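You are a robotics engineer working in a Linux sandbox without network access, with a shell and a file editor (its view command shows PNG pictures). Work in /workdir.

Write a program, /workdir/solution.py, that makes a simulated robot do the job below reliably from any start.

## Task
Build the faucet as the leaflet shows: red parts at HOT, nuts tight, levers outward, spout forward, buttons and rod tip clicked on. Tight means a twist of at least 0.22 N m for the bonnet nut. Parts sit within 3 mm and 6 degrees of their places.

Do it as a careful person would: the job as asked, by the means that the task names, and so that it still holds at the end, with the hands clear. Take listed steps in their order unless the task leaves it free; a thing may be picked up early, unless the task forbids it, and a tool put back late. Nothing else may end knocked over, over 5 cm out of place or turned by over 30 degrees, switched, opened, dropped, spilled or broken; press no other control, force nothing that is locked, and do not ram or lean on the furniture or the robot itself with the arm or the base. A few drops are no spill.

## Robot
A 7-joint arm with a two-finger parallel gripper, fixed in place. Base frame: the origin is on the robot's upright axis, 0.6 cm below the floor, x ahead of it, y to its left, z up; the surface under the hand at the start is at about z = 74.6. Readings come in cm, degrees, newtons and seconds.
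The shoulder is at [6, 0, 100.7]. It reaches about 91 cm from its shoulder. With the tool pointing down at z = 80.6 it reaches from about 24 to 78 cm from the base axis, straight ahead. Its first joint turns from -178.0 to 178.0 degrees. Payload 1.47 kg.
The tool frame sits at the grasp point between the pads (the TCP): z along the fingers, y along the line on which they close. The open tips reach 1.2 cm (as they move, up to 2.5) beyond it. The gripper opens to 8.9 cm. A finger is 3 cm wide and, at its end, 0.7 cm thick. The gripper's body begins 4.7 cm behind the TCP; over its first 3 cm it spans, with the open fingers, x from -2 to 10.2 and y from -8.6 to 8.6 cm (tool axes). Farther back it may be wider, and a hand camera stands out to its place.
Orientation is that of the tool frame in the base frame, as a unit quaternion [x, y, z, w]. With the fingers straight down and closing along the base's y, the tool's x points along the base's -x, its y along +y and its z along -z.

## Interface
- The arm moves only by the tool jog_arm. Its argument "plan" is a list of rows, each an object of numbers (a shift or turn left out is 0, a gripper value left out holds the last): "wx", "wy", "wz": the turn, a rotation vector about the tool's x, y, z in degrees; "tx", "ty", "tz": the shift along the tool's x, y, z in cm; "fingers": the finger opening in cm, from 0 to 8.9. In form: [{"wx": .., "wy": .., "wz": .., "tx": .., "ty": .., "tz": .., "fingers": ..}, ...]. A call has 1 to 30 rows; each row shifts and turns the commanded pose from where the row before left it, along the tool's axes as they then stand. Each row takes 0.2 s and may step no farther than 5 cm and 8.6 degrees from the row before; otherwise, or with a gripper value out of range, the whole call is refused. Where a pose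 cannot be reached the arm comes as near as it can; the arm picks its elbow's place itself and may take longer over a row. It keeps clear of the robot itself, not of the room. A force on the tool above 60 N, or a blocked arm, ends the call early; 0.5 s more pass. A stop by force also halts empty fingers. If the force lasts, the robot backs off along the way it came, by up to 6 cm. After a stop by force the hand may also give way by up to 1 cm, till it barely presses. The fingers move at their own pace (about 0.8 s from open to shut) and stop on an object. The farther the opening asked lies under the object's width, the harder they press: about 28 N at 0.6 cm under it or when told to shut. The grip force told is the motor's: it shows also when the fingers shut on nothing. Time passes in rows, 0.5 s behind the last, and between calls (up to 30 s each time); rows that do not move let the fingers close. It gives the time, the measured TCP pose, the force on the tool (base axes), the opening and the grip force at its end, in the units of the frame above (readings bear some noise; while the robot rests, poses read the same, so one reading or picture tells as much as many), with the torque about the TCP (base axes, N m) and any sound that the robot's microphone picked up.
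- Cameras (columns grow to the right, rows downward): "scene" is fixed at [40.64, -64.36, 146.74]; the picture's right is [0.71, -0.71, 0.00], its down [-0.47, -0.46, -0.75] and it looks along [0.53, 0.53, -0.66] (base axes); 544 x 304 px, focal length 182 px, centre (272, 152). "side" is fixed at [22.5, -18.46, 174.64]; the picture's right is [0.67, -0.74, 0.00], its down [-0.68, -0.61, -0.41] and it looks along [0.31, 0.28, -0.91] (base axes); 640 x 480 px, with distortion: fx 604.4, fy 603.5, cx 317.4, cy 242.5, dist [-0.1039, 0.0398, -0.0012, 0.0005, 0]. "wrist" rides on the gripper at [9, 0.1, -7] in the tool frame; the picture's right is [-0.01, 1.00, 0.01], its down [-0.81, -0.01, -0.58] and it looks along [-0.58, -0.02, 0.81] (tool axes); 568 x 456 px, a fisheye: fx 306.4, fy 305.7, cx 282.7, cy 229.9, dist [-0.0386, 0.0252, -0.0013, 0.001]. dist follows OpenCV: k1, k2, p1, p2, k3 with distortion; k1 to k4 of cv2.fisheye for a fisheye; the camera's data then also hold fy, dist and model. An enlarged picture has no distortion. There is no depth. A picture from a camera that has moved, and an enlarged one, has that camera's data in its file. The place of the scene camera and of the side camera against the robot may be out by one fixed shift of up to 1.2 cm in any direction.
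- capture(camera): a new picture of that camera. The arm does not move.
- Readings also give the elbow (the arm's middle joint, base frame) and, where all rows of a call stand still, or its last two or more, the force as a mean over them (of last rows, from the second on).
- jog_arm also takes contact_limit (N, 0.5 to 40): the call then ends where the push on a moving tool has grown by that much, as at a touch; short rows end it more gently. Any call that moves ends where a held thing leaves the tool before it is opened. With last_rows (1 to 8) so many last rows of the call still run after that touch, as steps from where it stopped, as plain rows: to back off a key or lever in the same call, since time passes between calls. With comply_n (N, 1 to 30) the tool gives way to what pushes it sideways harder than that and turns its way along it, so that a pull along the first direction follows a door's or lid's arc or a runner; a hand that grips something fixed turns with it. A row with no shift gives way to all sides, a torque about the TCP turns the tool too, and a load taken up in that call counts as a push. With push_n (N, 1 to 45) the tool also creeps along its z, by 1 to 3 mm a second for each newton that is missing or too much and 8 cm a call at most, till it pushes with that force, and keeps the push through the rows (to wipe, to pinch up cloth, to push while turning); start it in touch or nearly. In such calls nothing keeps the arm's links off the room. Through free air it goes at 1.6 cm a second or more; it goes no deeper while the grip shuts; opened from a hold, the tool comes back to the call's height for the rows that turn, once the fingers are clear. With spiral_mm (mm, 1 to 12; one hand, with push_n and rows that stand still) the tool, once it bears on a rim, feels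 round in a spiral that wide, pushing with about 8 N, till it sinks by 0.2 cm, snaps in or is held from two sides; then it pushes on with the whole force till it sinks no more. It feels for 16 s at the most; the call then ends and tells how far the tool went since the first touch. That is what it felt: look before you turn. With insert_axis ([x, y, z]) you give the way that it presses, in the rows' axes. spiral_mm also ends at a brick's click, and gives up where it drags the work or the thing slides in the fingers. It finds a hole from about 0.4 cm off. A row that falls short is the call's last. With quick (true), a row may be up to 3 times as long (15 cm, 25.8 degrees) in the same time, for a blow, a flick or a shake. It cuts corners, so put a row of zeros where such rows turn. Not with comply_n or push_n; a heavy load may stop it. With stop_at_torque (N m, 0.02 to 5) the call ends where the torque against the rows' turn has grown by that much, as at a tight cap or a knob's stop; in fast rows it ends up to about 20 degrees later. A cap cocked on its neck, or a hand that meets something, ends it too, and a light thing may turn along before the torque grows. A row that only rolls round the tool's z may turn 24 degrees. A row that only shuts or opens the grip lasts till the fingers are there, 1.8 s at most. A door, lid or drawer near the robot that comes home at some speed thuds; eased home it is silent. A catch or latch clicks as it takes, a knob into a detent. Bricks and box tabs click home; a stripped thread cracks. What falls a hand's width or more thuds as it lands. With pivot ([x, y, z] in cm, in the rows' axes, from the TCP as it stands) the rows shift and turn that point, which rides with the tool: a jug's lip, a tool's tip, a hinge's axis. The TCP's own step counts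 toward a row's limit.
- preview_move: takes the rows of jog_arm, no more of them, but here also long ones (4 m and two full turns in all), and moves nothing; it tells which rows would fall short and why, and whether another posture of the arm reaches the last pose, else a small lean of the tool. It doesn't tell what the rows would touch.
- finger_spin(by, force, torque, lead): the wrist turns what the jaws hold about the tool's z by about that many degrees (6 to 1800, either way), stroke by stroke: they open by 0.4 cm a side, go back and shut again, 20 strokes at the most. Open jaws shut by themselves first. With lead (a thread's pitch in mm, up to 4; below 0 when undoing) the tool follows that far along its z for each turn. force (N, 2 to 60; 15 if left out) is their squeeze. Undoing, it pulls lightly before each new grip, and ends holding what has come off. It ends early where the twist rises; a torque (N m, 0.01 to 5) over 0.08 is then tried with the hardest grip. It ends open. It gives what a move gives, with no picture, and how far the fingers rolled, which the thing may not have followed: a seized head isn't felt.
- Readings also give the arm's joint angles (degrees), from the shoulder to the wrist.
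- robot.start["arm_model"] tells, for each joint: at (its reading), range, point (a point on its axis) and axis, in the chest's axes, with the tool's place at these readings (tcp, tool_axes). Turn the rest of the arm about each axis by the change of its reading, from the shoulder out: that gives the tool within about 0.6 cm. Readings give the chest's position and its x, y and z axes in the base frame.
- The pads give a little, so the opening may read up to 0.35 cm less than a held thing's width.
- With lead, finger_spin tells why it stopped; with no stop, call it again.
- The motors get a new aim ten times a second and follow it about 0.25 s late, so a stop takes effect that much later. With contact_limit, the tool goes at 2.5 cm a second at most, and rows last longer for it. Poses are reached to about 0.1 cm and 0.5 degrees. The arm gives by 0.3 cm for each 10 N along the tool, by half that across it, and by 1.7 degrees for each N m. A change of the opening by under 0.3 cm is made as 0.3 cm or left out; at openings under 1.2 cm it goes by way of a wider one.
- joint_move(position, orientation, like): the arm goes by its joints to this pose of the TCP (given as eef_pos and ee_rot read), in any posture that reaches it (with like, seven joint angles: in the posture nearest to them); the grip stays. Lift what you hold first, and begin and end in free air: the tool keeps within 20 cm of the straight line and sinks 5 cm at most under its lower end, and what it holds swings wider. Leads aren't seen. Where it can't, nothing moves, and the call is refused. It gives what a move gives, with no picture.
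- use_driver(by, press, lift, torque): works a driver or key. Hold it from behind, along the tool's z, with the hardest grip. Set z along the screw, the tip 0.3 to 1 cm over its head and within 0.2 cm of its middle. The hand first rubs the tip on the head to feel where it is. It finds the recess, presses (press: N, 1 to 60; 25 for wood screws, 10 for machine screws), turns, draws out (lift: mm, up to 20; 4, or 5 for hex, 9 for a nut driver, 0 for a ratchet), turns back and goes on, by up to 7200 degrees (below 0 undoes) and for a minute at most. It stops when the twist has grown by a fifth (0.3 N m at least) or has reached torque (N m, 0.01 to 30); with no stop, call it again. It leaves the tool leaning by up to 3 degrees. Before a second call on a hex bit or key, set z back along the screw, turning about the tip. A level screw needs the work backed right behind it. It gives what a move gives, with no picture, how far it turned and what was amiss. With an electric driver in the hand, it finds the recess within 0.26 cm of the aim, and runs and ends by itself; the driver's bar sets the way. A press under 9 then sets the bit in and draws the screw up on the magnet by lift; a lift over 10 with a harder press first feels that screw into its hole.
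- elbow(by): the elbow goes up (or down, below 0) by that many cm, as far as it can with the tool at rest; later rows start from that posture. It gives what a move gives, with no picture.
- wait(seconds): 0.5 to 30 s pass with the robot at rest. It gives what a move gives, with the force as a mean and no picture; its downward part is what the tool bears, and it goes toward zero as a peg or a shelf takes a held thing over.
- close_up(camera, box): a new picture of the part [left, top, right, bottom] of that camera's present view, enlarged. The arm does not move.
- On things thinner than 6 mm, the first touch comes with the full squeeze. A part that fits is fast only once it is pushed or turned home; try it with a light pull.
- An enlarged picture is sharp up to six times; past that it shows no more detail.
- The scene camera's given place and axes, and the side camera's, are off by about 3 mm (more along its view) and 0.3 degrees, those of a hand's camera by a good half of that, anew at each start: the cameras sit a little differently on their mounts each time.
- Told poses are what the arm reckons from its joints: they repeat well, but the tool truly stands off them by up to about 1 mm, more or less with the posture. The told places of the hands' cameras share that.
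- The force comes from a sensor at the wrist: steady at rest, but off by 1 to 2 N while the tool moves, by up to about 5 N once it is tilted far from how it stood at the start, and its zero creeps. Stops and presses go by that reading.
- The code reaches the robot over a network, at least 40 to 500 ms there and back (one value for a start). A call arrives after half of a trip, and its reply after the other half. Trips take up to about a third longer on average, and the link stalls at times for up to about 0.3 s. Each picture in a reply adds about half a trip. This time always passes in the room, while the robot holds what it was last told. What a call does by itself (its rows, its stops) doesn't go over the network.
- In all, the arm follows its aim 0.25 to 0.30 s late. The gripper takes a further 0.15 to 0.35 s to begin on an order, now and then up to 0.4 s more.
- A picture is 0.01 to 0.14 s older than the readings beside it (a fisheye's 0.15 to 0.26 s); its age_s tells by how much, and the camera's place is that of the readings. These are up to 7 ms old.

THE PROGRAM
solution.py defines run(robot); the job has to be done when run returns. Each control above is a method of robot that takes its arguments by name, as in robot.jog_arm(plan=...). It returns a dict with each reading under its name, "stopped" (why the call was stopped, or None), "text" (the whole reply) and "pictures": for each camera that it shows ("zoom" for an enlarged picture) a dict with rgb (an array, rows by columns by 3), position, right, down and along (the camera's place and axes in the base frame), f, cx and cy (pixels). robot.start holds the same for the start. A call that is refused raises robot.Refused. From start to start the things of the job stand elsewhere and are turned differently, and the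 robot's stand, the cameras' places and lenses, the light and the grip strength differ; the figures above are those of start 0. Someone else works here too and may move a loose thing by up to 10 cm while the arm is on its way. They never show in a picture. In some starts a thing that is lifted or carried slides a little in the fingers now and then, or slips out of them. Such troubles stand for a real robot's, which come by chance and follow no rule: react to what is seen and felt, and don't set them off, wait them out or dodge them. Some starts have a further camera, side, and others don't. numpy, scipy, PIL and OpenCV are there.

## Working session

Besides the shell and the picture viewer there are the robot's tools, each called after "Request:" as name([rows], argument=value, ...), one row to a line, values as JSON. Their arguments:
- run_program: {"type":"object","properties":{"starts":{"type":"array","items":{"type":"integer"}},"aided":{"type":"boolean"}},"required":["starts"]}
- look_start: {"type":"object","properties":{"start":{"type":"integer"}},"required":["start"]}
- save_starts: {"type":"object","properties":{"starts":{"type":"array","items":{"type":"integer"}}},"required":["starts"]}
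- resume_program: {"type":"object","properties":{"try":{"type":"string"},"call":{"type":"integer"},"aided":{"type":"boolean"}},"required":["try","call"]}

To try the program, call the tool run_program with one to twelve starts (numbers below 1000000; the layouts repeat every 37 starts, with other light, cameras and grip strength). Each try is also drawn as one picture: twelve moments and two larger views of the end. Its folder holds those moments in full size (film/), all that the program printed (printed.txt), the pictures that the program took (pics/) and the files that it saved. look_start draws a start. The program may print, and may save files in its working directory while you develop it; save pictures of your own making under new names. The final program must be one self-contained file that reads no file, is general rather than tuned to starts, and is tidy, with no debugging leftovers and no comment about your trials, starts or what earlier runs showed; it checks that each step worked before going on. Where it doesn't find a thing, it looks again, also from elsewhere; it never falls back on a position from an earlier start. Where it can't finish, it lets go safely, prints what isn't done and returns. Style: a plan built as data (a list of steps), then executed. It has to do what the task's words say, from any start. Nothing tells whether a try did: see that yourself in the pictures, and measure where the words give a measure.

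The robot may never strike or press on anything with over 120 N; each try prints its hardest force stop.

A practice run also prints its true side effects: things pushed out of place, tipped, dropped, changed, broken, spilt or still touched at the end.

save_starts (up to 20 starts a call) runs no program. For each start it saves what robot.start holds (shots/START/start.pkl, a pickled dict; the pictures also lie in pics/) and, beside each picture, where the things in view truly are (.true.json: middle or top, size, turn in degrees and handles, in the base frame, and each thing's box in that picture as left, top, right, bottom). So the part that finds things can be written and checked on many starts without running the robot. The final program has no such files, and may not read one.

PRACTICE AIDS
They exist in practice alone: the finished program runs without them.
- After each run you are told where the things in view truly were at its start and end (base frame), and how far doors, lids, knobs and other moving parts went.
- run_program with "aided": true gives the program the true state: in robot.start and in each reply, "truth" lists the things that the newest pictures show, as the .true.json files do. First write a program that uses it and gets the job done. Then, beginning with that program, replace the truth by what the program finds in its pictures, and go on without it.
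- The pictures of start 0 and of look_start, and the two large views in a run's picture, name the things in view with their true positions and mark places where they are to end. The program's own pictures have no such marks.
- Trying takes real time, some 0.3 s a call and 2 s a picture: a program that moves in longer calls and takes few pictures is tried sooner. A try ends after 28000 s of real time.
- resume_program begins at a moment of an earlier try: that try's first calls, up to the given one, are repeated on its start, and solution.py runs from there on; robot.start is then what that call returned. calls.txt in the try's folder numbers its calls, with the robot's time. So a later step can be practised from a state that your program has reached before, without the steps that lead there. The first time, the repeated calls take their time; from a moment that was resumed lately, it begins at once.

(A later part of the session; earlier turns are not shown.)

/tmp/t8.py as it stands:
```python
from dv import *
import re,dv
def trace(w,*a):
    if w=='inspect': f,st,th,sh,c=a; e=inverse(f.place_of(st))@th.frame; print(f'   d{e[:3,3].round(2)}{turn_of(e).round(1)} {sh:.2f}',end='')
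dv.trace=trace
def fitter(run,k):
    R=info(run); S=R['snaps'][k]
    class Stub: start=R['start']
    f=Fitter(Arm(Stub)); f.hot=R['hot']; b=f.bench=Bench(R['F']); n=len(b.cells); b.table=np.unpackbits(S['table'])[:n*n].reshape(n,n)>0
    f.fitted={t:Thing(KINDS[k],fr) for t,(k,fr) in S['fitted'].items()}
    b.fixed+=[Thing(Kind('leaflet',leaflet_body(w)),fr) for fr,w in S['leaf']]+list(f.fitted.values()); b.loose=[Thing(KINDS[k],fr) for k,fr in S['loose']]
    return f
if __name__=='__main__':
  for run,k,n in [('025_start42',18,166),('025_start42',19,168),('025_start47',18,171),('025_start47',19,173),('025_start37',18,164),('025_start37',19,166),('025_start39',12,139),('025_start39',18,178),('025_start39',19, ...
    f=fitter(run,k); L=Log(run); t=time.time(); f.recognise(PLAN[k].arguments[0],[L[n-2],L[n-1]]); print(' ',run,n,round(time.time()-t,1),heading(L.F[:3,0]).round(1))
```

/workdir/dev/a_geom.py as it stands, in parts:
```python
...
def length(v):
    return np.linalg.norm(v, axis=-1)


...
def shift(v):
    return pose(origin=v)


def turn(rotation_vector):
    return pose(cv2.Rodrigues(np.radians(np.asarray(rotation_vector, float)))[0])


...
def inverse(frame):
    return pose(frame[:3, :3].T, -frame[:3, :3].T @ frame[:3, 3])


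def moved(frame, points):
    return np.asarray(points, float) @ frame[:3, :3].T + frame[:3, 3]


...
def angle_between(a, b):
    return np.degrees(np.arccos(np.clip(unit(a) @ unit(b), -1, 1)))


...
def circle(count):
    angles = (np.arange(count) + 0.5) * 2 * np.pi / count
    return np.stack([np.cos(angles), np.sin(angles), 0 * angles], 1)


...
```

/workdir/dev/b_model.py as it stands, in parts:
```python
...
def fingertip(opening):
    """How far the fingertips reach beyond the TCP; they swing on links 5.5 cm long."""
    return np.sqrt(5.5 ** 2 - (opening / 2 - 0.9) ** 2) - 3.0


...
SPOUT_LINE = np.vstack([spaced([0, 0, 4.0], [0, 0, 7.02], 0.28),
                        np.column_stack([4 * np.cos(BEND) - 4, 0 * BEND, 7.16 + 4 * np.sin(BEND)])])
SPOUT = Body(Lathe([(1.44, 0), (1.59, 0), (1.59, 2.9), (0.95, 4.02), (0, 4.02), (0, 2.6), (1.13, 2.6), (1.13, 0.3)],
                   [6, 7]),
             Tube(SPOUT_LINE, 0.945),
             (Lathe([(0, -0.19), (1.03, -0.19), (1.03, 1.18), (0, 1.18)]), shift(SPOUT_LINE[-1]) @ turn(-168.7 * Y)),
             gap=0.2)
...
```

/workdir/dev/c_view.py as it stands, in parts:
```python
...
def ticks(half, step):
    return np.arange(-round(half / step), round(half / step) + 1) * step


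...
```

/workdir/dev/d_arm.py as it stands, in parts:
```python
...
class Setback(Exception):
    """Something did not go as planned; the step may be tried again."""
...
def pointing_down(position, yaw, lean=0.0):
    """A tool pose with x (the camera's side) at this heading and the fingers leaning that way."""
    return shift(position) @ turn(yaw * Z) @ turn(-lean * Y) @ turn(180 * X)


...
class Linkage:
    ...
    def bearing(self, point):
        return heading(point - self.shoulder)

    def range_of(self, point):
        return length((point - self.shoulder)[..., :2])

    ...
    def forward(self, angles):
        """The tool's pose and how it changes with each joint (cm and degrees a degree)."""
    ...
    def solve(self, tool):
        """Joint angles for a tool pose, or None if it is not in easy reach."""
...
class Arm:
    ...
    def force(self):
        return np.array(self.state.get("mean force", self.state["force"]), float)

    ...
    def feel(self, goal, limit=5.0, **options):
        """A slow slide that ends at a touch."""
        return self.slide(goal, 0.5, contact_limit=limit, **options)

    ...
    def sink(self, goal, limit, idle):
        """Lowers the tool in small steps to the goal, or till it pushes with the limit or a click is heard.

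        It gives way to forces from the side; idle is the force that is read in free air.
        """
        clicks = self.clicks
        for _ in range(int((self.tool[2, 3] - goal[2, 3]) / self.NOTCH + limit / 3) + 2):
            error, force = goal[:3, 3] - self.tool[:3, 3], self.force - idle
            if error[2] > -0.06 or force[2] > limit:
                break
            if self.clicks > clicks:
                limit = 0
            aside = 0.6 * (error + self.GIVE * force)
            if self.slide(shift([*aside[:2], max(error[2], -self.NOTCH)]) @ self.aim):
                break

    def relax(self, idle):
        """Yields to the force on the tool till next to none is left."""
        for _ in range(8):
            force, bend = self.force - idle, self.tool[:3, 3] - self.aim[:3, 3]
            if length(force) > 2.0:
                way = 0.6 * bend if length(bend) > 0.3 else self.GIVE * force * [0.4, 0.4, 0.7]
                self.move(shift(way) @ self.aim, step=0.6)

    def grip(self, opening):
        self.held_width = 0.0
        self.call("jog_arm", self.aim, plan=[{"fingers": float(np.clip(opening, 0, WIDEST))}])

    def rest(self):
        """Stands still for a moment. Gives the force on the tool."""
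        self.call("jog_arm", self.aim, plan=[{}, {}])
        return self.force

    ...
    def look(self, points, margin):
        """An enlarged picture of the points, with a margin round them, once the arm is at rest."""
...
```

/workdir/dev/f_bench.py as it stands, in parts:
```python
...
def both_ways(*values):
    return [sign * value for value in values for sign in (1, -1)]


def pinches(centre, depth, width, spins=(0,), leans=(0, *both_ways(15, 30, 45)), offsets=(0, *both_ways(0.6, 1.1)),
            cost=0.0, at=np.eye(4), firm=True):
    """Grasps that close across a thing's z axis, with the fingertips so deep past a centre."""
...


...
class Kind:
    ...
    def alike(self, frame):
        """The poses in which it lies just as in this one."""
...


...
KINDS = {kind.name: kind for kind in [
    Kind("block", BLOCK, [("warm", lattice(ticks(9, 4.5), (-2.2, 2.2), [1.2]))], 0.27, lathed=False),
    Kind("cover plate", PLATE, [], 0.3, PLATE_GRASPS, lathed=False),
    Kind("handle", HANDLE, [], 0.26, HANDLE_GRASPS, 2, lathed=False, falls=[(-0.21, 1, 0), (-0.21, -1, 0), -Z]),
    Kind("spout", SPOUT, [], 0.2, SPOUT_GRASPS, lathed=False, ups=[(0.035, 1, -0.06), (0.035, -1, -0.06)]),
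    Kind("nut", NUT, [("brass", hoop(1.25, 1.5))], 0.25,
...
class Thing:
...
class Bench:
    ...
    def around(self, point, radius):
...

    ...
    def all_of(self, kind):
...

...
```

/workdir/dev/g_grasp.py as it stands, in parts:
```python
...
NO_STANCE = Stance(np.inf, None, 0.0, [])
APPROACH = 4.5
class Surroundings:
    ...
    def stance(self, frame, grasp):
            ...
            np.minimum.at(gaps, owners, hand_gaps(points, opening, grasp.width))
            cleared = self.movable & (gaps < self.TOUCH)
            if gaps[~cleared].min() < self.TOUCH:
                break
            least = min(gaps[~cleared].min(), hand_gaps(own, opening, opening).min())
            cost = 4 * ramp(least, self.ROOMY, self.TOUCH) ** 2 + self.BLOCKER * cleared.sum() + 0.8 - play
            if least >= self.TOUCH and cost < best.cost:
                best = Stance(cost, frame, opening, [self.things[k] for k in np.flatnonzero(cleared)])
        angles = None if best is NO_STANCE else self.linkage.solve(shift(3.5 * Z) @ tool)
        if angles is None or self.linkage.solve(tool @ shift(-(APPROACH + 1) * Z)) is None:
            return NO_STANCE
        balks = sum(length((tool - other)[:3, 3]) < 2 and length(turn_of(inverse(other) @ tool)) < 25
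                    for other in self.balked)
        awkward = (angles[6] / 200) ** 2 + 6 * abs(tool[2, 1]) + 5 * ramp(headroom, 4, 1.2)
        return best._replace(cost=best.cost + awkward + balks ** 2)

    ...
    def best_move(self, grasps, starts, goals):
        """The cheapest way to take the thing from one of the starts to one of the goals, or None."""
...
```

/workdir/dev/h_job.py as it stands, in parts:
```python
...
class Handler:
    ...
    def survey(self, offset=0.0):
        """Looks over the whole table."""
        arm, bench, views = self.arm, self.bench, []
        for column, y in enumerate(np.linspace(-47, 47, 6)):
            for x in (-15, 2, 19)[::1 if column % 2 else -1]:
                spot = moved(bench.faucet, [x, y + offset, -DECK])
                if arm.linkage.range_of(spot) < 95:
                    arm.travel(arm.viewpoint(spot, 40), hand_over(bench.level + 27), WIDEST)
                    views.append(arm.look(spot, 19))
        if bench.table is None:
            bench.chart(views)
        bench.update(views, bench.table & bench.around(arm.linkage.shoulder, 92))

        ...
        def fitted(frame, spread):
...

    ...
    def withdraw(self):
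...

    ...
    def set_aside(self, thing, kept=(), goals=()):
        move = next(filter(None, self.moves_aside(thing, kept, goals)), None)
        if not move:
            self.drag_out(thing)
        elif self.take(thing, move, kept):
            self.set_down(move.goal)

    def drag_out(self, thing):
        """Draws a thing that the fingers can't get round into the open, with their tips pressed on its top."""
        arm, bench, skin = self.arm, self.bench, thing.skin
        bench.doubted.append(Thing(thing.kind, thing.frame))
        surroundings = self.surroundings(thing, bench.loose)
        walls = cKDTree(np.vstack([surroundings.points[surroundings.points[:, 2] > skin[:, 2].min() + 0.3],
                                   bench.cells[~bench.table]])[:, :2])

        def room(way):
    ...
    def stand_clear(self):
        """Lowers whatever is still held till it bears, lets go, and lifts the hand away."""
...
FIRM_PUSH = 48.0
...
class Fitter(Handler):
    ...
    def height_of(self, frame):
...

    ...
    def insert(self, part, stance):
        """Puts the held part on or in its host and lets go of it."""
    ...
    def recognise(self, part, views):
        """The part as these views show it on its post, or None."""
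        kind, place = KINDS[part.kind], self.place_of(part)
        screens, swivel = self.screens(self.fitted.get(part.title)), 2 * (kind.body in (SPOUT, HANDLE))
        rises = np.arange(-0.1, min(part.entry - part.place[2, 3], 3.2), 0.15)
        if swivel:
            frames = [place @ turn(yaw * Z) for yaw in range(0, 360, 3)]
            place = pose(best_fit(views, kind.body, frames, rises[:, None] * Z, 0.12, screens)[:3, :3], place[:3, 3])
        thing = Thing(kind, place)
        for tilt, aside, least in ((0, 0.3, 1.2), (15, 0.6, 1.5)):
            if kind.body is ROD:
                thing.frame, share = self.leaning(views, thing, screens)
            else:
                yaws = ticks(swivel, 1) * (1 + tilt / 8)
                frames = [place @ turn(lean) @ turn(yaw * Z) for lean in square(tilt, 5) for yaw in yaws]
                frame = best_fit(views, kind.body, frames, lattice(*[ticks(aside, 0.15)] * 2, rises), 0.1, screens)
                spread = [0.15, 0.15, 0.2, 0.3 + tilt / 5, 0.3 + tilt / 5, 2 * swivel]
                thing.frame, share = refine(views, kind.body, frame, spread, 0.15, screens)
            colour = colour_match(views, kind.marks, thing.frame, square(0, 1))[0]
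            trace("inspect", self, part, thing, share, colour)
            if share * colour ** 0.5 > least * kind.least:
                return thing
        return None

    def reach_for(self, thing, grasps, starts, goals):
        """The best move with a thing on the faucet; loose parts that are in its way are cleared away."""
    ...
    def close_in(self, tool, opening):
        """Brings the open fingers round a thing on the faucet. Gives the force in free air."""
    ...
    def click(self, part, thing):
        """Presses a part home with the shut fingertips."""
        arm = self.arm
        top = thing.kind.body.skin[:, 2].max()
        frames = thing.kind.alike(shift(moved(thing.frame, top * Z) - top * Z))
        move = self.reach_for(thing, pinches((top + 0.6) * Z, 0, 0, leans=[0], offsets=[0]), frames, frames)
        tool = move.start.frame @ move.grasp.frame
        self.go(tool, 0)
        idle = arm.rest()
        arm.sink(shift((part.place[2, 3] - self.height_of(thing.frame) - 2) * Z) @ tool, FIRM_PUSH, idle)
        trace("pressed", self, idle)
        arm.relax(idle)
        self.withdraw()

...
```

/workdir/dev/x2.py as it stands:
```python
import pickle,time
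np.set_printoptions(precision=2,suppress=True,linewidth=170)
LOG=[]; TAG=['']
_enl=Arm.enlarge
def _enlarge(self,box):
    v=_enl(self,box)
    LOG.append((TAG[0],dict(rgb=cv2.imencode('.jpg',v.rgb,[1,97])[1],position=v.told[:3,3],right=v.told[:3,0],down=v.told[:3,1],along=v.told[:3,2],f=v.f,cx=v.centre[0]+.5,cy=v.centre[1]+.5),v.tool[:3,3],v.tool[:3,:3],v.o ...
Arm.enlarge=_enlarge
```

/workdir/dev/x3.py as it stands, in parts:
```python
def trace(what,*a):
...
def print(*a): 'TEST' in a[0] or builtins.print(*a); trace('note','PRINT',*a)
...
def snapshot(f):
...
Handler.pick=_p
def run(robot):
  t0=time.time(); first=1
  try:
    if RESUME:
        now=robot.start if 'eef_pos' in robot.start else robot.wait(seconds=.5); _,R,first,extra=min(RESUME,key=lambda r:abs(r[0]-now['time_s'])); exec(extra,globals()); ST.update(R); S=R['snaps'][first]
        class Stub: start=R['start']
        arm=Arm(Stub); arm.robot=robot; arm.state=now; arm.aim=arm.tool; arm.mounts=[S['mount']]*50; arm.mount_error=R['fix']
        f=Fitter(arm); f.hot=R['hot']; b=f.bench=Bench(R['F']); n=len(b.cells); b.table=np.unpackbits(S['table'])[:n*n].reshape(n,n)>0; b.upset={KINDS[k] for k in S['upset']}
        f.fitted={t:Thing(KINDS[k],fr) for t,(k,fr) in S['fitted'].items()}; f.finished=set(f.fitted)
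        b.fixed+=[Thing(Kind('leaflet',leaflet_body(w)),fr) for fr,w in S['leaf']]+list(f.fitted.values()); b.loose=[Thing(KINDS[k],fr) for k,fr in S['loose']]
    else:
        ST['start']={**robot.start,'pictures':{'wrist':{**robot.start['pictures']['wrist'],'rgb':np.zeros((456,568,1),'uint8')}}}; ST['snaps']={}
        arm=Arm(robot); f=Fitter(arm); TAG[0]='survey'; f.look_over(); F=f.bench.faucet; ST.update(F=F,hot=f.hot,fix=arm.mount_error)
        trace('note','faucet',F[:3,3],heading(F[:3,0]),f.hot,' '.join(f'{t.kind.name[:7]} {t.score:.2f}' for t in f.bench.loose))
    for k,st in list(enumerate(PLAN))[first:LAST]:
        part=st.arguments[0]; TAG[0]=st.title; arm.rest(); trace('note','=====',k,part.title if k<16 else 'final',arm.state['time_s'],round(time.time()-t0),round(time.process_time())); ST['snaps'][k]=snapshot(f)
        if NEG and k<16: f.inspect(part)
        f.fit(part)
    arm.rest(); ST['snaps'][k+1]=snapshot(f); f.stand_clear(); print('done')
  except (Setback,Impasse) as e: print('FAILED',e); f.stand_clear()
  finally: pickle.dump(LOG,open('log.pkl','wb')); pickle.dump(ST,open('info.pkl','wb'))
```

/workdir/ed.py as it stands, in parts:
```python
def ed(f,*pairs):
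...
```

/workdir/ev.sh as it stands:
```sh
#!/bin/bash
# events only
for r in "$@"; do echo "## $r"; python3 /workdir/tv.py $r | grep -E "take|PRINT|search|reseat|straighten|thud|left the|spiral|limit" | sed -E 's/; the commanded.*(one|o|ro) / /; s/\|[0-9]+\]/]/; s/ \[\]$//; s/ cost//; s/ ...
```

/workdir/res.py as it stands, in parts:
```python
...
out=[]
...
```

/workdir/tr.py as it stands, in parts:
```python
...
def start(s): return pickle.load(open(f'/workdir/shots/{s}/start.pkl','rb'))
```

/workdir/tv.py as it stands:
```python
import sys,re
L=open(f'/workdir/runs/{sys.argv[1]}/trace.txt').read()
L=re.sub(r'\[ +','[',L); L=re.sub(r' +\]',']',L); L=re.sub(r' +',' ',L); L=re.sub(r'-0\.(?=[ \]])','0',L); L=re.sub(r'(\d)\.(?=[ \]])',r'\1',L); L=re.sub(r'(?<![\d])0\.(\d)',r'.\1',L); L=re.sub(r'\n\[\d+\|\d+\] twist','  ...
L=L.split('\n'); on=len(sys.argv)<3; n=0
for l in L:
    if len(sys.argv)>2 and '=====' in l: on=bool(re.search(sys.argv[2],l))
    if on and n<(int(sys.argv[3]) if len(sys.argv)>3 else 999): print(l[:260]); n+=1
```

```bash
cd /workdir && python3 tv.py 026_start45 'cartridge' | cut -c1-260; python3 tv.py 026_start46 'cartridge' | grep -E "!|sunk"| cut -c1-260;  for r in 025_start46 025_start44 026_start44 026_start43; do python3 tv.py $r 'cartridge' | grep -E "!|sunk"| cut -c1-200; done
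```

```text
[47|289] ===== 4 HOT cartridge 339.7 397 45
[49|298] take red cartridge sc.53 s0 @[2.7 -40.3 -.6] cost .7+.6+.2 lean0 to[0 5 3] []
[50|304] sighted red cartridge d[-.06 -.04 0] .63 
[51|310] sighted red cartridge d[.02 -.01 0] .66 
[52|330] hold kept[-.02 -.01 .01][0 .1 0] .66 slid[-.03 -.02 .03][0 .2 0] .66
[53|332] host posts d[.01 -.02 -.01] .82
[53|358] sunk left -.18 at[.15 5.1 2.42] F[-2 -2 51]
[55|375] inspect d[.06 .05 -.06][.2 0 0] .52 col.91
[55|376] ===== 5 COLD cartridge 430.0 487 47
[57|385] take blue cartridge sc.56 s0 @[14.3 13.7 -.6] cost .8+.3+1.0 lean15 to[0 -5 3] []
[58|390] sighted blue cartridge d[.02 -.04 0] .70 
[59|396] sighted blue cartridge d[0 0 0] .69 
[60|416] hold kept[.04 -.02 .01][-.1 .2 0] .64 slid[-.02 -.02 .11][-.1 .6 0] .65
[61|418] host posts d[.01 -.03 0] .79
[61|440] ! jog_arm stopped in row 1: the arm was blocked; the commanded pose is now the measured one [-1.7 -1.2 3] w 1.48
[61|440] PRINT COLD cartridge: the arm was stopped (stopped in row 1: the arm was blocked; the commanded pose is now the measured one)
[62|450] hold kept[.08 0 .02][.2 1.2 0] .62 slid[.02 0 .11][.2 1.7 0] .63
[64|466] inspect d[.01 .24 -.13][0 0 0] .18 col.00
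[64|466] inspect d[.18 .56 -.14][17.8 .1 0] .21 col.00
[66|474] take blue cartridge sc.56 s0 @[-9.2 -38.3 -.6] cost .0+.2+.2 lean0 to[0 -5 3] []
[67|480] sighted blue cartridge d[0 .01 0] .74 
[68|483] sighted blue cartridge d[-.01 -.01 0] .73 
[69|494] hold kept[-.01 0 .02][-.2 -.2 0] .64 slid[-.04 -.01 .08][-.1 .3 0] .65
[70|496] host posts d[.02 -.02 0] .84
[70|518] sunk left -.20 at[.16 -5.14 2.4] F[-2 -2 50]
[72|534] inspect d[.07 .02 -.01][.1 -.1 0] .53 col.91
[53|354] ! jog_arm stopped in row 1: the arm was blocked; the commanded pose is now the measured one [-1.8 -2.5 2.5] w 1.49
[96|645] sunk left -.11 at[.13 5.13 2.49] F[-2 -3 53]
[104|727] sunk left -.21 at[.16 -5.06 2.39] F[-2 -3 50]
[53|352] sunk left -.22 at[.11 5.15 2.38] F[-3 -3 49]
[61|429] sunk left -.15 at[.12 -5.08 2.45] F[-3 -3 52]
[64|430] sunk left -.13 at[.11 5.13 2.47] F[-2 -3 51]
[72|500] sunk left -.18 at[.14 -5.11 2.42] F[-5 -5 52]
[65|429] sunk left -.23 at[.11 5.16 2.37] F[-3 -4 50]
[73|499] sunk left -.23 at[.16 -5.08 2.37] F[-2 -2 49]
[53|349] sunk left -.20 at[.1 5.09 2.4] F[-4 -4 52]
[61|432] sunk left -.03 at[.18 -5.11 2.57] F[-3 -2 50]
```

```bash
cd /workdir
./py - <<'E'
import sys; sys.path.insert(0,'/tmp')
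from t8 import *
f=fitter('027_start79',11); L=f.arm.linkage; b=f.bench
sp=b.all_of(KINDS['spout'])[0]
print(L.limits.T, L.range_of(sp.middle), L.range_of(sp.skin).min(), L.range_of(sp.skin).max())
br=L.bearing(sp.middle)
for lean in (0,15,30,45,55,65):
    for r in np.arange(95,60,-.25):
        p=L.shoulder+moved(turn(br*Z),r*X); p[2]=b.level+2.5
        t=pointing_down(p,br,lean)@shift([1.35*(lean>0),0,-fingertip(0)])
        a=L.solve(t)
        if a is not None: print(lean,r,a.round(),length(moved(t,L.WRIST)-L.shoulder)); break
for j4 in (15,20,25,30,35,40,45):
    a=np.array([0,70,0,j4,0,0,0.]); print(j4,length(L.forward(a)[0][:3,3]-L.shoulder).round(1),end=';')
    chain=None
E
```

```text
[[-167. -108. -167.    5. -167.    6. -157.]
 [ 167.  110.  167.  173.  167.  170.  157.]] 88.05111708901893 81.60038174034489 93.54204832190479
0 70.75 [19. 63.  0. 49.  0. 69.  0.] 70.84462124824758
15 76.5 [19. 66.  0. 47.  0. 52.  0.] 70.85052406516874
30 83.0 [19. 73.  0. 41. -0. 36.  0.] 70.60968339833788
45 87.0 [19. 78.  0. 42. -0. 16.  0.] 68.85428713674045
15 90.4;20 90.6;25 90.7;30 90.6;35 90.3;40 89.9;45 89.4;
```

```bash
cd /workdir && python3 tv.py 027_start45 'rod tip' 60 | cut -c1-170 | head -40; python3 tv.py 027_start45 | head -1; ./ev.sh 027_start46 | tail -32
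```

```text
[97|727] ===== 9 rod tip 986.0 1079 70
[99|735] PRINT rod tip: the fingers can't get at the rod tip
[104|760] PRINT rod tip: the fingers can't get at the rod tip
[107|776] search rod tip
[110|790] search rod tip
[130|888] search rod tip
[135|910] take rod tip sc.22 s2 @[6.7 -37.9 -2.1] cost 7.2+16.6+3.2 lean120 to[-8 -38 -2] ['spout', 'spout']
[137|918] take spout sc.36 s0 @[6.8 -34.1 -1.6] cost .6+.7+.0 lean90 to[-1 -53 -1] []
[138|925] sighted spout d[-.02 -.06 .07] .55 
[139|931] sighted spout d[-.01 0 .05] .54 
[140|946] hold kept[-.1 -.17 -.01][.2 -.1 -1.7] .58 slid[-.09 -.16 -.02][.1 -.1 -1.7] .58
[140|956] search rod tip
[143|969] search rod tip
[163|1066] take rod tip sc.51 s0 @[6.8 -1.4 -2.1] cost 2.4+3.9+.4 lean0 to[3 0 6] []
[164|1072] sighted rod tip d[-.03 -.06 0] .93 
[165|1078] sighted rod tip d[0 -.01 0] .92 
[166|1089] hold kept[-.01 -.01 .01][0 -.2 0] .73 slid[-.05 -.02 .03][0 -.5 0] .72
[167|1091] host rod d[0 0 0] .83
[167|1099] sunk left -.05 at[2.65 0 6.3] F[0 0 7]
[169|1113] inspect d[.03 .02 .14][.1 -.2 0] .75 col1.00
[169|1113] click
[169|1127] ! jog_arm snap [-.6 -.7 23.4] w .0 before [.1 -.5 20.1] [.37 .4 1.76] at [3 0 10]
[169|1128] pressed tip z8.01 F[-1 -1 27] clicks1 bend[.48 .52 2.27]
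[171|1143] inspect d[.01 .03 .02][.1 -.3 0] .71 col1.00
[25|118] faucet [45.57 39.4 77.06] 41.54176704661962 1 block .53 cover p .64 handle .54 handle .51 spout .40 nut .65 red but .56 nut .53 blue bu .50 red car .41 blue ca .39 seat .55 seat .54 rod .44 rod tip .39
[35] take seat sc.67 s0 @[-8.1 -10.7 -2.4] .0+.0+2.3 lean0 to[0 5 4]
[42] take seat sc.66 s0 @[.2 -20.7 -2.4] .0+.0+2.3 lean0 to[0 -5 4]
[46] spiral left -.12 at[-.13 -5.08 3.48] F[-1 -1 7]
[49] take red cartridge sc.54 s0 @[-18.5 -14.1 -.7] .0+.2+.2 lean0 to[0 5 3]
[57] take blue cartridge sc.55 s0 @[7.4 10.6 -.6] .0+1.4+.2 lean0 to[0 -5 3]
[65] take nut sc.57 s0 @[-5 13.2 -2.2] .0+.1+.3 lean0 to[0 5 4]
[75] take nut sc.51 s0 @[-10.7 30.1 -2.2] .0+.0+.3 lean0 to[0 -5 4]
[85] take rod sc.49 s0 @[8.6 -33 1.8] .7+.5+.0 lean0 to[3 0 0]
[93] take rod tip sc.49 s0 @[-11.8 15 -2.2] .0+.0+.3 lean0 to[3 0 6]
[95] P the rod tip is no longer where it was
[100] take rod tip sc.52 s0 @[-17.4 19.2 -2.2] .0+.0+.3 lean0 to[3 0 6]
[110] take ring sc.56 s0 @[-12 -15.7 -2.5] .0+.0+3.8 lean0 to[0 0 3]
[118] take spout sc.39 s0 @[.9 -36.9 -1.7] .0+.5+.2 lean90 to[-6 -56 -1]
[123] take spout sc.44 s0 @[-3.4 -49.7 -1.8] 1.3+.5+3.1 lean52 to[0 0 3]
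[125] ! joint_move the held thing left the tool; the commanded pose is now the [-.7 2 -1.3] w .0 before [-.6 1.6 -2.4] [
[125] P the part slipped out of the fingers
[130] straighten
[130] take spout sc.00 s0 @[0 -3.4 8.9] .0+.2+.0 lean0 to[0 0 3]
[134] take spout sc.41 s0 @[3.1 -23 -1.3] 1.3+.6+3.1 lean52 to[0 0 3]
[142] take handle sc.58 s0 @[10.2 35.6 .2] 8.0+.3+.5 lean45 to[-7 -32 -3]
[147] take handle sc.57 s0 @[-4.1 -32.5 .2] .8+.8+.8 lean15 to[0 5 2]
[153] straighten
[153] take handle sc.00 s0 @[.3 7.6 5.1] .8+.8+.8 lean15 to[0 5 2]
[157] take handle sc.58 s0 @[-4.6 38.4 .2] .8+1.2+.9 lean15 to[0 -5 2]
[163] straighten
[163] take handle sc.00 s0 @[-.4 -7.6 5] .8+.9+.9 lean15 to[0 -5 2]
[167] take red button sc.65 s0 @[-3.8 -16.9 -2.2] .7+.4+1.7 lean0 to[0 5 8]
[169] ! jog_arm stopped in row 8: the held thing left the tool; the commande thud [-.1 -.2 -.6] w .0 before [.5 -.4 -.8]
[169] P the part slipped out of the fingers
[176] take red button sc.66 s0 @[-5.4 -23.2 -2.2] .0+.0+1.7 lean0 to[0 5 8]
[184] take blue button sc.68 s0 @[-11.3 10.5 -2.3] .0+.0+1.7 lean0 to[0 -5 8]
[200] PRINT done
```

```bash
cd /workdir && python3 tv.py 027_start46 '11 spout|handle' 70 | cut -c1-170 | grep -vE "sighted|host"; for r in $(ls runs | grep -E '^02[5-7]'); do echo -n "$r: "; python3 tv.py $r '11 spout|17 final' | grep inspect | awk '{printf "%s ", $(NF-1)}'; echo; done
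```

```text
[116|901] ===== 11 spout 1171.3 1292 77
[118|909] take spout sc.39 s0 @[.9 -36.9 -1.7] cost .0+.5+.2 lean90 to[-6 -56 -1] []
[121|930] hold kept[.04 -.14 -.02][.3 .2 -1.8] .52 slid[.03 -.14 -.01][.1 .1 -1.8] .51
[123|948] take spout sc.44 s0 @[-3.4 -49.7 -1.8] cost 1.3+.5+3.1 lean52 to[0 0 3] []
[125|975] ! joint_move the held thing left the tool; the commanded pose is now the [-.7 2 -1.3] w .0 before [-.6 1.6 -2.4] [-.01 .04 -.02] at [5 -18 8]
[125|975] PRINT spout: the part slipped out of the fingers
[130|1002] inspect d[-.08 .36 .14][0 0 90.5] .24 col1.00
[130|1002] straighten
[130|1002] take spout sc.00 s0 @[0 -3.4 8.9] cost .0+.2+.0 lean0 to[0 0 3] []
[132|1045] inspect d[-.08 .33 .08][0 .1 90.1] .24 col1.00
[132|1045] inspect d[.61 -.06 -.02][3 -5.3 94.3] .16 col1.00
[134|1053] take spout sc.41 s0 @[3.1 -23 -1.3] cost 1.3+.6+3.1 lean52 to[0 0 3] []
[137|1098] hold kept[-.07 -.12 .02][.3 -.3 -1.9] .50 slid[-.16 -.03 .62][0 -4.5 -.4] .33
[138|1117] sunk left .02 at[0 -.06 2.72] F[-2 -2 13]
[140|1132] inspect d[-.14 -.09 -.12][-.2 -.8 .1] .53 col1.00
[140|1133] ===== 12 HOT handle 1436.5 1533 105
[142|1143] take handle sc.58 s0 @[10.2 35.6 .2] cost 8.0+.3+.5 lean45 to[-7 -32 -3] []
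[145|1186] hold kept[.02 .02 .04][-.3 .2 .1] .73 slid[.02 .01 .07][-.3 .4 .1] .74
[147|1203] take handle sc.57 s0 @[-4.1 -32.5 .2] cost .8+.8+.8 lean15 to[0 5 2] []
[150|1233] hold kept[-.04 .01 .02][.1 -1 .5] .44 slid[.64 0 -.4][.1 14.7 -.2] .25
[151|1258] sunk left -.48 at[.05 5.13 1.42] F[0 0 15]
[153|1273] inspect d[-.01 .01 .05][.2 .6 -7.3] .64 col1.00
[153|1273] straighten
[153|1273] take handle sc.00 s0 @[.3 7.6 5.1] cost .8+.8+.8 lean15 to[0 5 2] []
[155|1294] inspect d[-.02 0 .07][.3 .8 1.1] .66 col1.00
[155|1295] ===== 13 COLD handle 1625.7 1741 117
[157|1304] take handle sc.58 s0 @[-4.6 38.4 .2] cost .8+1.2+.9 lean15 to[0 -5 2] []
[160|1337] hold kept[.03 .01 .01][0 .1 .1] .71 slid[.02 .01 .01][0 .1 .1] .71
[161|1358] sunk left -.14 at[.03 -5.08 1.76] F[-2 -2 17]
[163|1374] inspect d[.05 .04 -.03][.1 .2 -8.9] .62 col1.00
[163|1374] straighten
[163|1374] take handle sc.00 s0 @[-.4 -7.6 5] cost .8+.9+.9 lean15 to[0 -5 2] []
[165|1396] inspect d[0 .02 .05][0 .4 .1] .69 col1.00
025_start37: .43 .42 
025_start39: .37 .48 .48 
025_start42: .44 .41 
025_start44: .26 .25 .22 .30 .24 .26 
025_start46: 
025_start47: .44 .42 .39 
026_start40: .53 .52 
026_start41: .54 
026_start43: .55 .49 
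026_start44: .58 .54 .51 
026_start45: 
026_start46: .54 .49 
026_start48: .57 .52 .49 
027_start41: .52 .52 
027_start45: .51 .51 
027_start46: .24 .24 .16 .53 .45 
027_start74: .50 .54 
027_start76: .54 .56 
027_start77: 
027_start79: 
```

```bash
cd /workdir && cat > scores.py <<'E'
import os,re,sys,collections
D=collections.defaultdict(list); S=collections.defaultdict(list)
for r in sorted(os.listdir('runs')):
    if r<sys.argv[1] or not os.path.exists(f'runs/{r}/trace.txt'): continue
    for sec in open(f'runs/{r}/trace.txt').read().split('=====')[1:]:
        w=sec.split('\n')[0].split(); name=w[-4] if w[1]!='final' else 'f'+w[0]
        I=re.findall(r'inspect.* ([.\d]+) col([.\d]+)',sec)
        if I: D[name].append(round(float(I[-1][0])*float(I[-1][1])**.5,2))
        for k,s in re.findall(r'take (.*?) sc([.\d]+)',sec):
            if float(s)>0: S[k.split()[-1]].append(float(s))
for k,v in D.items(): print('inspect',k,sorted(v)[:6],max(v))
for k,v in S.items(): print('take',k,sorted(v)[:6],max(v))
E
python3 scores.py 026
```

```text
inspect plate [0.67, 0.67, 0.68, 0.68, 0.68, 0.69] 0.75
inspect cartridge [0.42, 0.42, 0.43, 0.44, 0.44, 0.46] 0.58
inspect nut [0.52, 0.54, 0.55, 0.55, 0.56, 0.57] 0.7
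inspect rod [0.48, 0.55, 0.57, 0.59, 0.59, 0.59] 0.75
inspect tip [0.64, 0.65, 0.67, 0.69, 0.71, 0.71] 0.81
inspect ring [0.45, 0.47, 0.47, 0.49, 0.5, 0.51] 0.54
inspect spout [0.5, 0.51, 0.52, 0.52, 0.53, 0.53] 0.55
inspect handle [0.57, 0.58, 0.61, 0.62, 0.63, 0.64] 0.72
inspect button [0.0, 0.72, 0.73, 0.75, 0.77, 0.77] 0.94
inspect f16 [0.6, 0.63, 0.7, 0.7, 0.71, 0.71] 0.8
inspect f17 [0.45, 0.49, 0.49, 0.49, 0.51, 0.51] 0.56
inspect f18 [0.52, 0.58, 0.65, 0.65, 0.66, 0.68] 0.72
inspect f19 [0.63, 0.64, 0.64, 0.65, 0.65, 0.67] 0.7
take plate [0.55, 0.56, 0.57, 0.57, 0.6, 0.6] 0.66
take seat [0.62, 0.62, 0.63, 0.63, 0.63, 0.63] 0.68
take cartridge [0.43, 0.45, 0.45, 0.47, 0.47, 0.47] 0.58
take nut [0.51, 0.52, 0.57, 0.57, 0.57, 0.58] 0.63
take rod [0.43, 0.45, 0.45, 0.49, 0.49, 0.49] 0.57
take tip [0.22, 0.47, 0.49, 0.49, 0.49, 0.5] 0.58
take ring [0.5, 0.52, 0.56, 0.56, 0.56, 0.57] 0.61
take spout [0.34, 0.34, 0.34, 0.35, 0.35, 0.35] 0.45
take handle [0.43, 0.43, 0.44, 0.45, 0.45, 0.46] 0.59
take button [0.47, 0.51, 0.53, 0.59, 0.61, 0.62] 0.68
```

```bash
cd /workdir && cat ed.py && python3 - <<'E'
from ed import ed
ed('h_job.py',
'''            if share * colour ** 0.5 > least * kind.least:''',
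'''            if share * colour ** 0.5 > least * (kind.least if kind.marks else max(kind.least, 0.26)):''',
'''bench.around(arm.linkage.shoulder, 92)''','''bench.around(arm.linkage.shoulder, 96)''',
('''    def drag_out(self, thing):''','''        if not move:
            raise Setback(f"the fingers can't get at the {thing.kind.name}")'''),
'''    def presses_on(self, thing):
        """Grasps in which the shut fingertips, or their lower edge, stand just over the thing's top."""
        skin, bearing = thing.skin, self.arm.linkage.bearing(thing.middle)
        crest = skin[skin[:, 2] > skin[:, 2].max() - 0.15]
        spots, spins = [crest[length(crest - thing.middle).argmin()]], range(0, 360, 10)
        if thing.kind.body is SPOUT:
            spots, spins = [*spots, *moved(thing.frame, SPOUT_LINE[::5]) + 0.95 * Z], bearing + ticks(90, 30)
        tilts = [(0, (0, *both_ways(0.8, 1.3))), *[(lean, [1.35]) for lean in (15, 30, 40, 48)]]
        return sorted((press for spot in spots for lean, offsets in tilts
                       for press in pinches(spot + 0.6 * Z, 0, 0, spins, [lean], offsets,
                                            length((spot - thing.middle)[:2]) + lean / 20, inverse(thing.frame))),
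                      key=lambda press: press.cost)

    def drag_out(self, thing):
        """Draws a thing that is hemmed in or too far off into the open, with the fingertips pressed on it."""
        arm, bench, skin = self.arm, self.bench, thing.skin
        bench.doubted.append(Thing(thing.kind, thing.frame))
        surroundings = self.surroundings(thing, bench.loose)
        walls = cKDTree(np.vstack([surroundings.points[surroundings.points[:, 2] > skin[:, 2].min() + 0.3],
                                   bench.cells[~bench.table]])[:, :2])

        def merit(way):
            room = sum(np.sqrt(walls.query((skin + share * way)[:, :2])[0].min()) for share in (0.1, 0.3, 0.6, 1))
            return room - 0.5 * max(arm.linkage.range_of(thing.middle + way) - 70, 0)

        way = shift(max(4 * circle(24), key=merit))
        move = surroundings.best_move(self.presses_on(thing), [thing.frame], [way @ thing.frame])
''',
'''        arm.sink(shift((part.place[2, 3] - self.height_of(thing.frame) - 2) * Z) @ tool, FIRM_PUSH, idle)
        trace("pressed", self, idle)
''','''        push = arm.sink(shift((part.place[2, 3] - self.height_of(thing.frame) - 2) * Z) @ tool, FIRM_PUSH, idle)
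        trace("pressed", self, idle)
        proud = self.height_of(arm.tool) - fingertip(0) - top - part.place[2, 3]
        if push > 0.9 * FIRM_PUSH and abs(proud) < 0.25 or push > 0.6 * FIRM_PUSH and -0.25 < proud < 0.07:
            self.finished.add(part.title)
''')
ed('d_arm.py','''        It gives way to forces from the side; idle is the force that is read in free air.
        """
        clicks = self.clicks
''','''        It gives way to forces from the side; idle is the force that is read in free air. Gives the greatest push.
        """
        clicks, push = self.clicks, 0.0
''','''            if error[2] > -0.06 or force[2] > limit:
''','''            push = max(push, force[2])
            if error[2] > -0.06 or force[2] > limit:
''','''-self.NOTCH)]) @ self.aim):
                break
''','''-self.NOTCH)]) @ self.aim):
                break
        return push
''')
ed('g_grasp.py','''        angles = None if best is NO_STANCE else self.linkage.solve(shift(3.5 * Z) @ tool)
        if angles is None or self.linkage.solve(tool @ shift(-(APPROACH + 1) * Z)) is None:
            return NO_STANCE
''','''        angles = None if best is NO_STANCE else self.linkage.solve(tool)
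        on_the_way = (shift(3.5 * Z) @ tool, tool @ shift(-(APPROACH + 1) * Z))
        if angles is None or any(self.linkage.solve(passed) is None for passed in on_the_way):
            return NO_STANCE
''')
E
sed -n '/def drag_out/,/def fetch/p' dev/h_job.py; grep -n "def ticks" -A4 dev/*.py
./py - <<'E'
import sys; sys.path.insert(0,'/tmp')
from t8 import *
class Stop(Exception): pass
def tr(w,*a):
    if w=='take': th,m,b=a; t=th.frame@m.grasp.frame; print(w,th.kind.name,m.grasp.cost,m.start.cost,m.goal.cost,'lean',angle_between(t[:3,2],-Z),'range',f.arm.linkage.range_of(t[:3,3]),'way',(m.goal.frame-th.frame)[:3,3],moved(inverse(th.frame),moved(t,[-1.35,0,2.4]))); raise Stop
dv.trace=tr
for run,k,n in(('027_start79',11,'spout'),('027_start45',9,'rod tip')):
    f=fitter(run,k); th=f.bench.all_of(KINDS[n])[0]; t=time.time()
    try: f.drag_out(th)
    except (Stop,Setback) as e: print(e,time.time()-t)
E
```

```text
def ed(f,*pairs):
    f='/workdir/dev/'+f; s=open(f).read()
    for a,b in zip(pairs[::2],pairs[1::2]):
        if isinstance(a,tuple): i=s.index(a[0]); j=s.index(a[1],i) if a[1] else len(s); s=s[:i]+b+s[j:]
        else: assert s.count(a)==1,(s.count(a),a); s=s.replace(a,b)
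    open(f,'w').write(s)
    def drag_out(self, thing):
        """Draws a thing that is hemmed in or too far off into the open, with the fingertips pressed on it."""
        arm, bench, skin = self.arm, self.bench, thing.skin
        bench.doubted.append(Thing(thing.kind, thing.frame))
        surroundings = self.surroundings(thing, bench.loose)
        walls = cKDTree(np.vstack([surroundings.points[surroundings.points[:, 2] > skin[:, 2].min() + 0.3],
                                   bench.cells[~bench.table]])[:, :2])

        def merit(way):
            room = sum(np.sqrt(walls.query((skin + share * way)[:, :2])[0].min()) for share in (0.1, 0.3, 0.6, 1))
            return room - 0.5 * max(arm.linkage.range_of(thing.middle + way) - 70, 0)

        way = shift(max(4 * circle(24), key=merit))
        move = surroundings.best_move(self.presses_on(thing), [thing.frame], [way @ thing.frame])
        if not move:
            raise Setback(f"the fingers can't get at the {thing.kind.name}")
        trace("take", thing, move, [])
        tool = thing.frame @ move.grasp.frame
        self.go(tool, 0)
        idle = arm.rest()
        arm.sink(shift(-1.5 * Z) @ tool, 3 + thing.kind.body.radius, idle)
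        trace("pressed", self, idle)
        if (tool - arm.tool)[2, 3] > 1.0:
            raise Setback(f"the {thing.kind.name} is not where it seemed to be")
        arm.move(way @ arm.aim, step=0.4)
        trace("pressed", self, idle)
        arm.relax(idle)
        thing.frame = way @ thing.frame
        self.withdraw()

    def fetch(self, kind, place):
dev/c_view.py:282:def ticks(half, step):
dev/c_view.py-283-    return np.arange(-round(half / step), round(half / step) + 1) * step
dev/c_view.py-284-
dev/c_view.py-285-
dev/c_view.py-286-def square(half, step):
take spout 9.865577913955029 0.5162605191452355 0.5728356485881119 lean 48.0 range 83.47244382455082 way [-3.966 -0.522  0.   ] [0.03  1.564 5.413]
 0.731987476348877
take rod tip 3.5050000000000012 1.3025680658884746 0.004000420703329401 lean 0.0 range 63.756897387391035 way [3.173 2.435 0.   ] [-0.132 -0.113  2.426]
 0.19347643852233887
```

```bash
cd /workdir && python3 - <<'E'
from ed import ed
ed('x3.py','''    arm.rest(); ST['snaps'][k+1]=snapshot(f); f.stand_clear()''','''    if PULL: pull(f)
    arm.rest(); ST['snaps'][k+1]=snapshot(f); f.stand_clear()''','''def run(robot):''','''PULL=False
def pull(f):
    th=f.fitted['rod tip']; a=f.arm; m=f.reach_for(th,th.kind.firm_grasps,th.kind.alike(th.frame),th.kind.alike(th.frame))
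    idle=f.close_in(m.start.frame@m.grasp.frame,m.start.opening); a.grip(0); a.relax(idle); a.look(f.fitted['lift rod'].skin,2)
    for k in range(6): a.move(shift(.22*Z)@a.aim); trace('note','pull',f.height_of(a.tool),a.rest()-idle)
    a.look(f.fitted['lift rod'].skin,2); a.feel(shift(-1.3*Z)@a.aim); a.grip(3); f.withdraw()
def run(robot):''')
E
./py res.py 027_start79:11::LAST=12 '027_start77:9::LAST=10;PULL=True' 027_start45:9::LAST=10
```

```text
027_start79 ['907', '1209.3', 's', 'jog_arm']
027_start77 ['875', '1132.2', 's', 'jog_arm']
027_start45 ['727', '986.0', 's', 'jog_arm']
```

Request:
resume_program(try="027_start79", call=907)

```text
start 79: the program ran to its end; ended at 1499 s after 230 calls; force stops 0; side effects: none; picture: runs/029_start79/film.png
truly, at the start (base frame, cm): cover plate middle [18.2, 36.7, 75.6], turned -77.0 degrees; valve seat middle [44.3, 26.3, 75.4], turned 65.0 degrees; hot cartridge middle [42.1, 52.7, 77.0], turned 129.0 degrees; faucet handle middle [6.9, 62.6, 77.8], turned -127.0 degrees; valve seat middle [36.7, 54.7, 75.4], turned -144.0 degrees; cold cartridge middle [44.5, 8.8, 77.0], turned -161.0 degrees; faucet handle middle [24.0, 65.9, 77.8], turned 115.0 degrees; spout ring middle [27.4, 31.3, 75.1], turned -89.0 degrees; spout middle [89.4, 28.4, 76.0], turned -87.0 degrees; lift rod middle [59.2, 25.2, 79.5], turned -4.0 degrees; bonnet nut middle [25.9, 51.8, 75.5], turned -97.0 degrees; hot index button middle [45.2, 16.0, 75.5], turned -20.0 degrees; bonnet nut middle [11.8, 51.1, 75.5], turned 17.0 degrees; cold index button middle [11.9, 75.6, 75.5], turned -128.0 degrees; lift rod tip middle [45.7, 32.8, 75.6], turned 61.0 degrees; parts block middle [60.7, 27.4, 76.5], turned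 -77.0 degrees
truly, at the end (base frame, cm): cover plate middle [36.7, 42.7, 78.6], turned -39.0 degrees; valve seat middle [40.2, 39.0, 79.6], turned 89.0 degrees; hot cartridge middle [32.3, 45.5, 82.7], turned 135.0 degrees; faucet handle middle [6.9, 62.6, 77.8], turned -127.0 degrees; valve seat middle [32.3, 45.4, 79.6], turned -104.0 degrees; cold cartridge middle [40.2, 39.0, 82.7], turned -124.0 degrees; faucet handle middle [24.0, 65.9, 77.8], turned 115.0 degrees; spout ring middle [36.2, 42.2, 79.9], turned -128.0 degrees; spout middle [33.7, 39.0, 86.4], turned -38.0 degrees; lift rod middle [37.9, 44.2, 81.3], turned 16.0 degrees; bonnet nut middle [32.3, 45.4, 81.9], turned -132.0 degrees; hot index button middle [45.2, 16.0, 75.5], turned -20.0 degrees; bonnet nut middle [40.2, 39.0, 81.9], turned -70.0 degrees; cold index button middle [11.9, 75.6, 75.5], turned -128.0 degrees; lift rod tip middle [37.9, 44.2, 84.8], turned 62.0 degrees; parts block middle [60.7, 27.4, 76.5], turned -77.0 degrees
done
```

Request:
resume_program(try="027_start77", call=875)

```text
start 77: the program ran to its end; ended at 3003 s after 1678 calls; force stops 0; side effects: none; picture: runs/030_start77/film.png
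truly, at the start (base frame, cm): cover plate middle [31.5, 0.1, 74.6], turned -88.0 degrees; valve seat middle [35.0, -21.0, 74.4], turned 82.0 degrees; hot cartridge middle [40.9, -25.1, 76.1], turned 81.0 degrees; faucet handle middle [54.5, 20.6, 76.8], turned 115.0 degrees; valve seat middle [32.7, -13.9, 74.4], turned -13.0 degrees; cold cartridge middle [44.0, -11.5, 76.1], turned -100.0 degrees; faucet handle middle [60.5, 0.5, 76.8], turned -116.0 degrees; spout ring middle [55.9, 32.4, 74.1], turned 15.0 degrees; spout middle [49.5, -27.8, 75.3], turned 74.0 degrees; lift rod middle [55.0, -15.5, 78.5], turned -129.0 degrees; bonnet nut middle [33.3, -25.6, 74.5], turned -8.0 degrees; hot index button middle [31.0, 22.1, 74.5], turned -103.0 degrees; bonnet nut middle [38.0, 15.8, 74.5], turned -107.0 degrees; cold index button middle [27.8, -22.2, 74.5], turned -167.0 degrees; lift rod tip middle [44.7, 24.0, 74.6], turned 93.0 degrees; parts block middle [56.3, -15.3, 75.6], turned -101.0 degrees
truly, at the end (base frame, cm): cover plate middle [45.4, 0.2, 77.6], turned -90.0 degrees; valve seat middle [44.8, -4.9, 78.6], turned 155.0 degrees; hot cartridge middle [44.7, 5.3, 81.7], turned 115.0 degrees; faucet handle middle [40.8, -48.6, 76.8], turned -60.0 degrees; valve seat middle [44.7, 5.3, 78.6], turned 5.0 degrees; cold cartridge middle [44.7, -4.9, 81.7], turned -10.0 degrees; faucet handle middle [60.4, -41.4, 76.8], turned -30.0 degrees; spout ring middle [55.9, 32.4, 74.1], turned 15.0 degrees; spout middle [42.5, 32.2, 75.0], turned -154.0 degrees; lift rod middle [45.5, -16.2, 74.0], turned -114.0 degrees; bonnet nut middle [44.7, -4.9, 80.9], turned 6.0 degrees; hot index button middle [31.0, 22.1, 74.5], turned -103.0 degrees; bonnet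 nut middle [44.7, 5.3, 80.9], turned -91.0 degrees; cold index button middle [27.8, -22.2, 74.5], turned -167.0 degrees; lift rod tip middle [47.5, 0.3, 79.4], turned 28.0 degrees; parts block middle [56.3, -15.3, 75.6], turned -101.0 degrees
rod tip: the rod tip is no longer where it was
rod tip: the arm can't get there
rod tip: the rod tip is no longer where it was
rod tip: the arm can't get there
rod tip: the rod tip is no longer where it was
FAILED no rod tip was found
```

Request:
resume_program(try="027_start45", call=727)

```text
start 45: the program ran to its end; ended at 1075 s after 85 calls; force stops 0; side effects: none; picture: runs/031_start45/film.png
truly, at the start (base frame, cm): cover plate middle [38.0, 28.2, 74.9], turned -92.0 degrees; valve seat middle [59.7, 15.4, 74.7], turned -16.0 degrees; hot cartridge middle [74.2, 10.9, 76.4], turned -77.0 degrees; faucet handle middle [27.9, 67.0, 77.2], turned 117.0 degrees; valve seat middle [26.1, 39.6, 74.7], turned 63.0 degrees; cold cartridge middle [47.2, 59.1, 76.4], turned -104.0 degrees; faucet handle middle [14.8, 55.9, 77.2], turned 0.0 degrees; spout ring middle [76.7, 14.9, 74.5], turned 150.0 degrees; spout middle [73.3, 18.1, 75.5], turned -16.0 degrees; lift rod middle [63.2, 24.3, 78.8], turned 119.0 degrees; bonnet nut middle [22.4, 47.7, 74.8], turned -47.0 degrees; hot index button middle [53.7, 15.3, 74.8], turned 21.0 degrees; bonnet nut middle [25.2, 57.2, 74.8], turned -77.0 degrees; cold index button middle [50.5, 22.1, 74.8], turned 130.0 degrees; lift rod tip middle [51.7, 42.8, 74.9], turned -133.0 degrees
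truly, at the end (base frame, cm): cover plate middle [46.0, 39.8, 77.9], turned -49.0 degrees; valve seat middle [49.0, 35.6, 78.9], turned 5.0 degrees; hot cartridge middle [42.2, 43.2, 82.1], turned 54.0 degrees; faucet handle middle [27.9, 67.0, 77.2], turned 117.0 degrees; valve seat middle [42.2, 43.2, 78.9], turned 66.0 degrees; cold cartridge middle [49.0, 35.6, 82.1], turned -122.0 degrees; faucet handle middle [14.8, 55.9, 77.2], turned 0.0 degrees; spout ring middle [76.7, 14.9, 74.5], turned 150.0 degrees; spout middle [73.3, 18.1, 75.5], turned -16.0 degrees; lift rod middle [47.5, 41.1, 80.6], turned 130.0 degrees; bonnet nut middle [42.2, 43.2, 81.2], turned -53.0 degrees; hot index button middle [53.7, 15.3, 74.8], turned 21.0 degrees; bonnet nut middle [49.0, 35.5, 81.2], turned -66.0 degrees; cold index button middle [50.5, 22.1, 74.8], turned 130.0 degrees; lift rod tip middle [47.5, 41.1, 84.2], turned -152.0 degrees; parts block middle [61.8, 24.9, 75.9], turned -45.0 degrees
done
```

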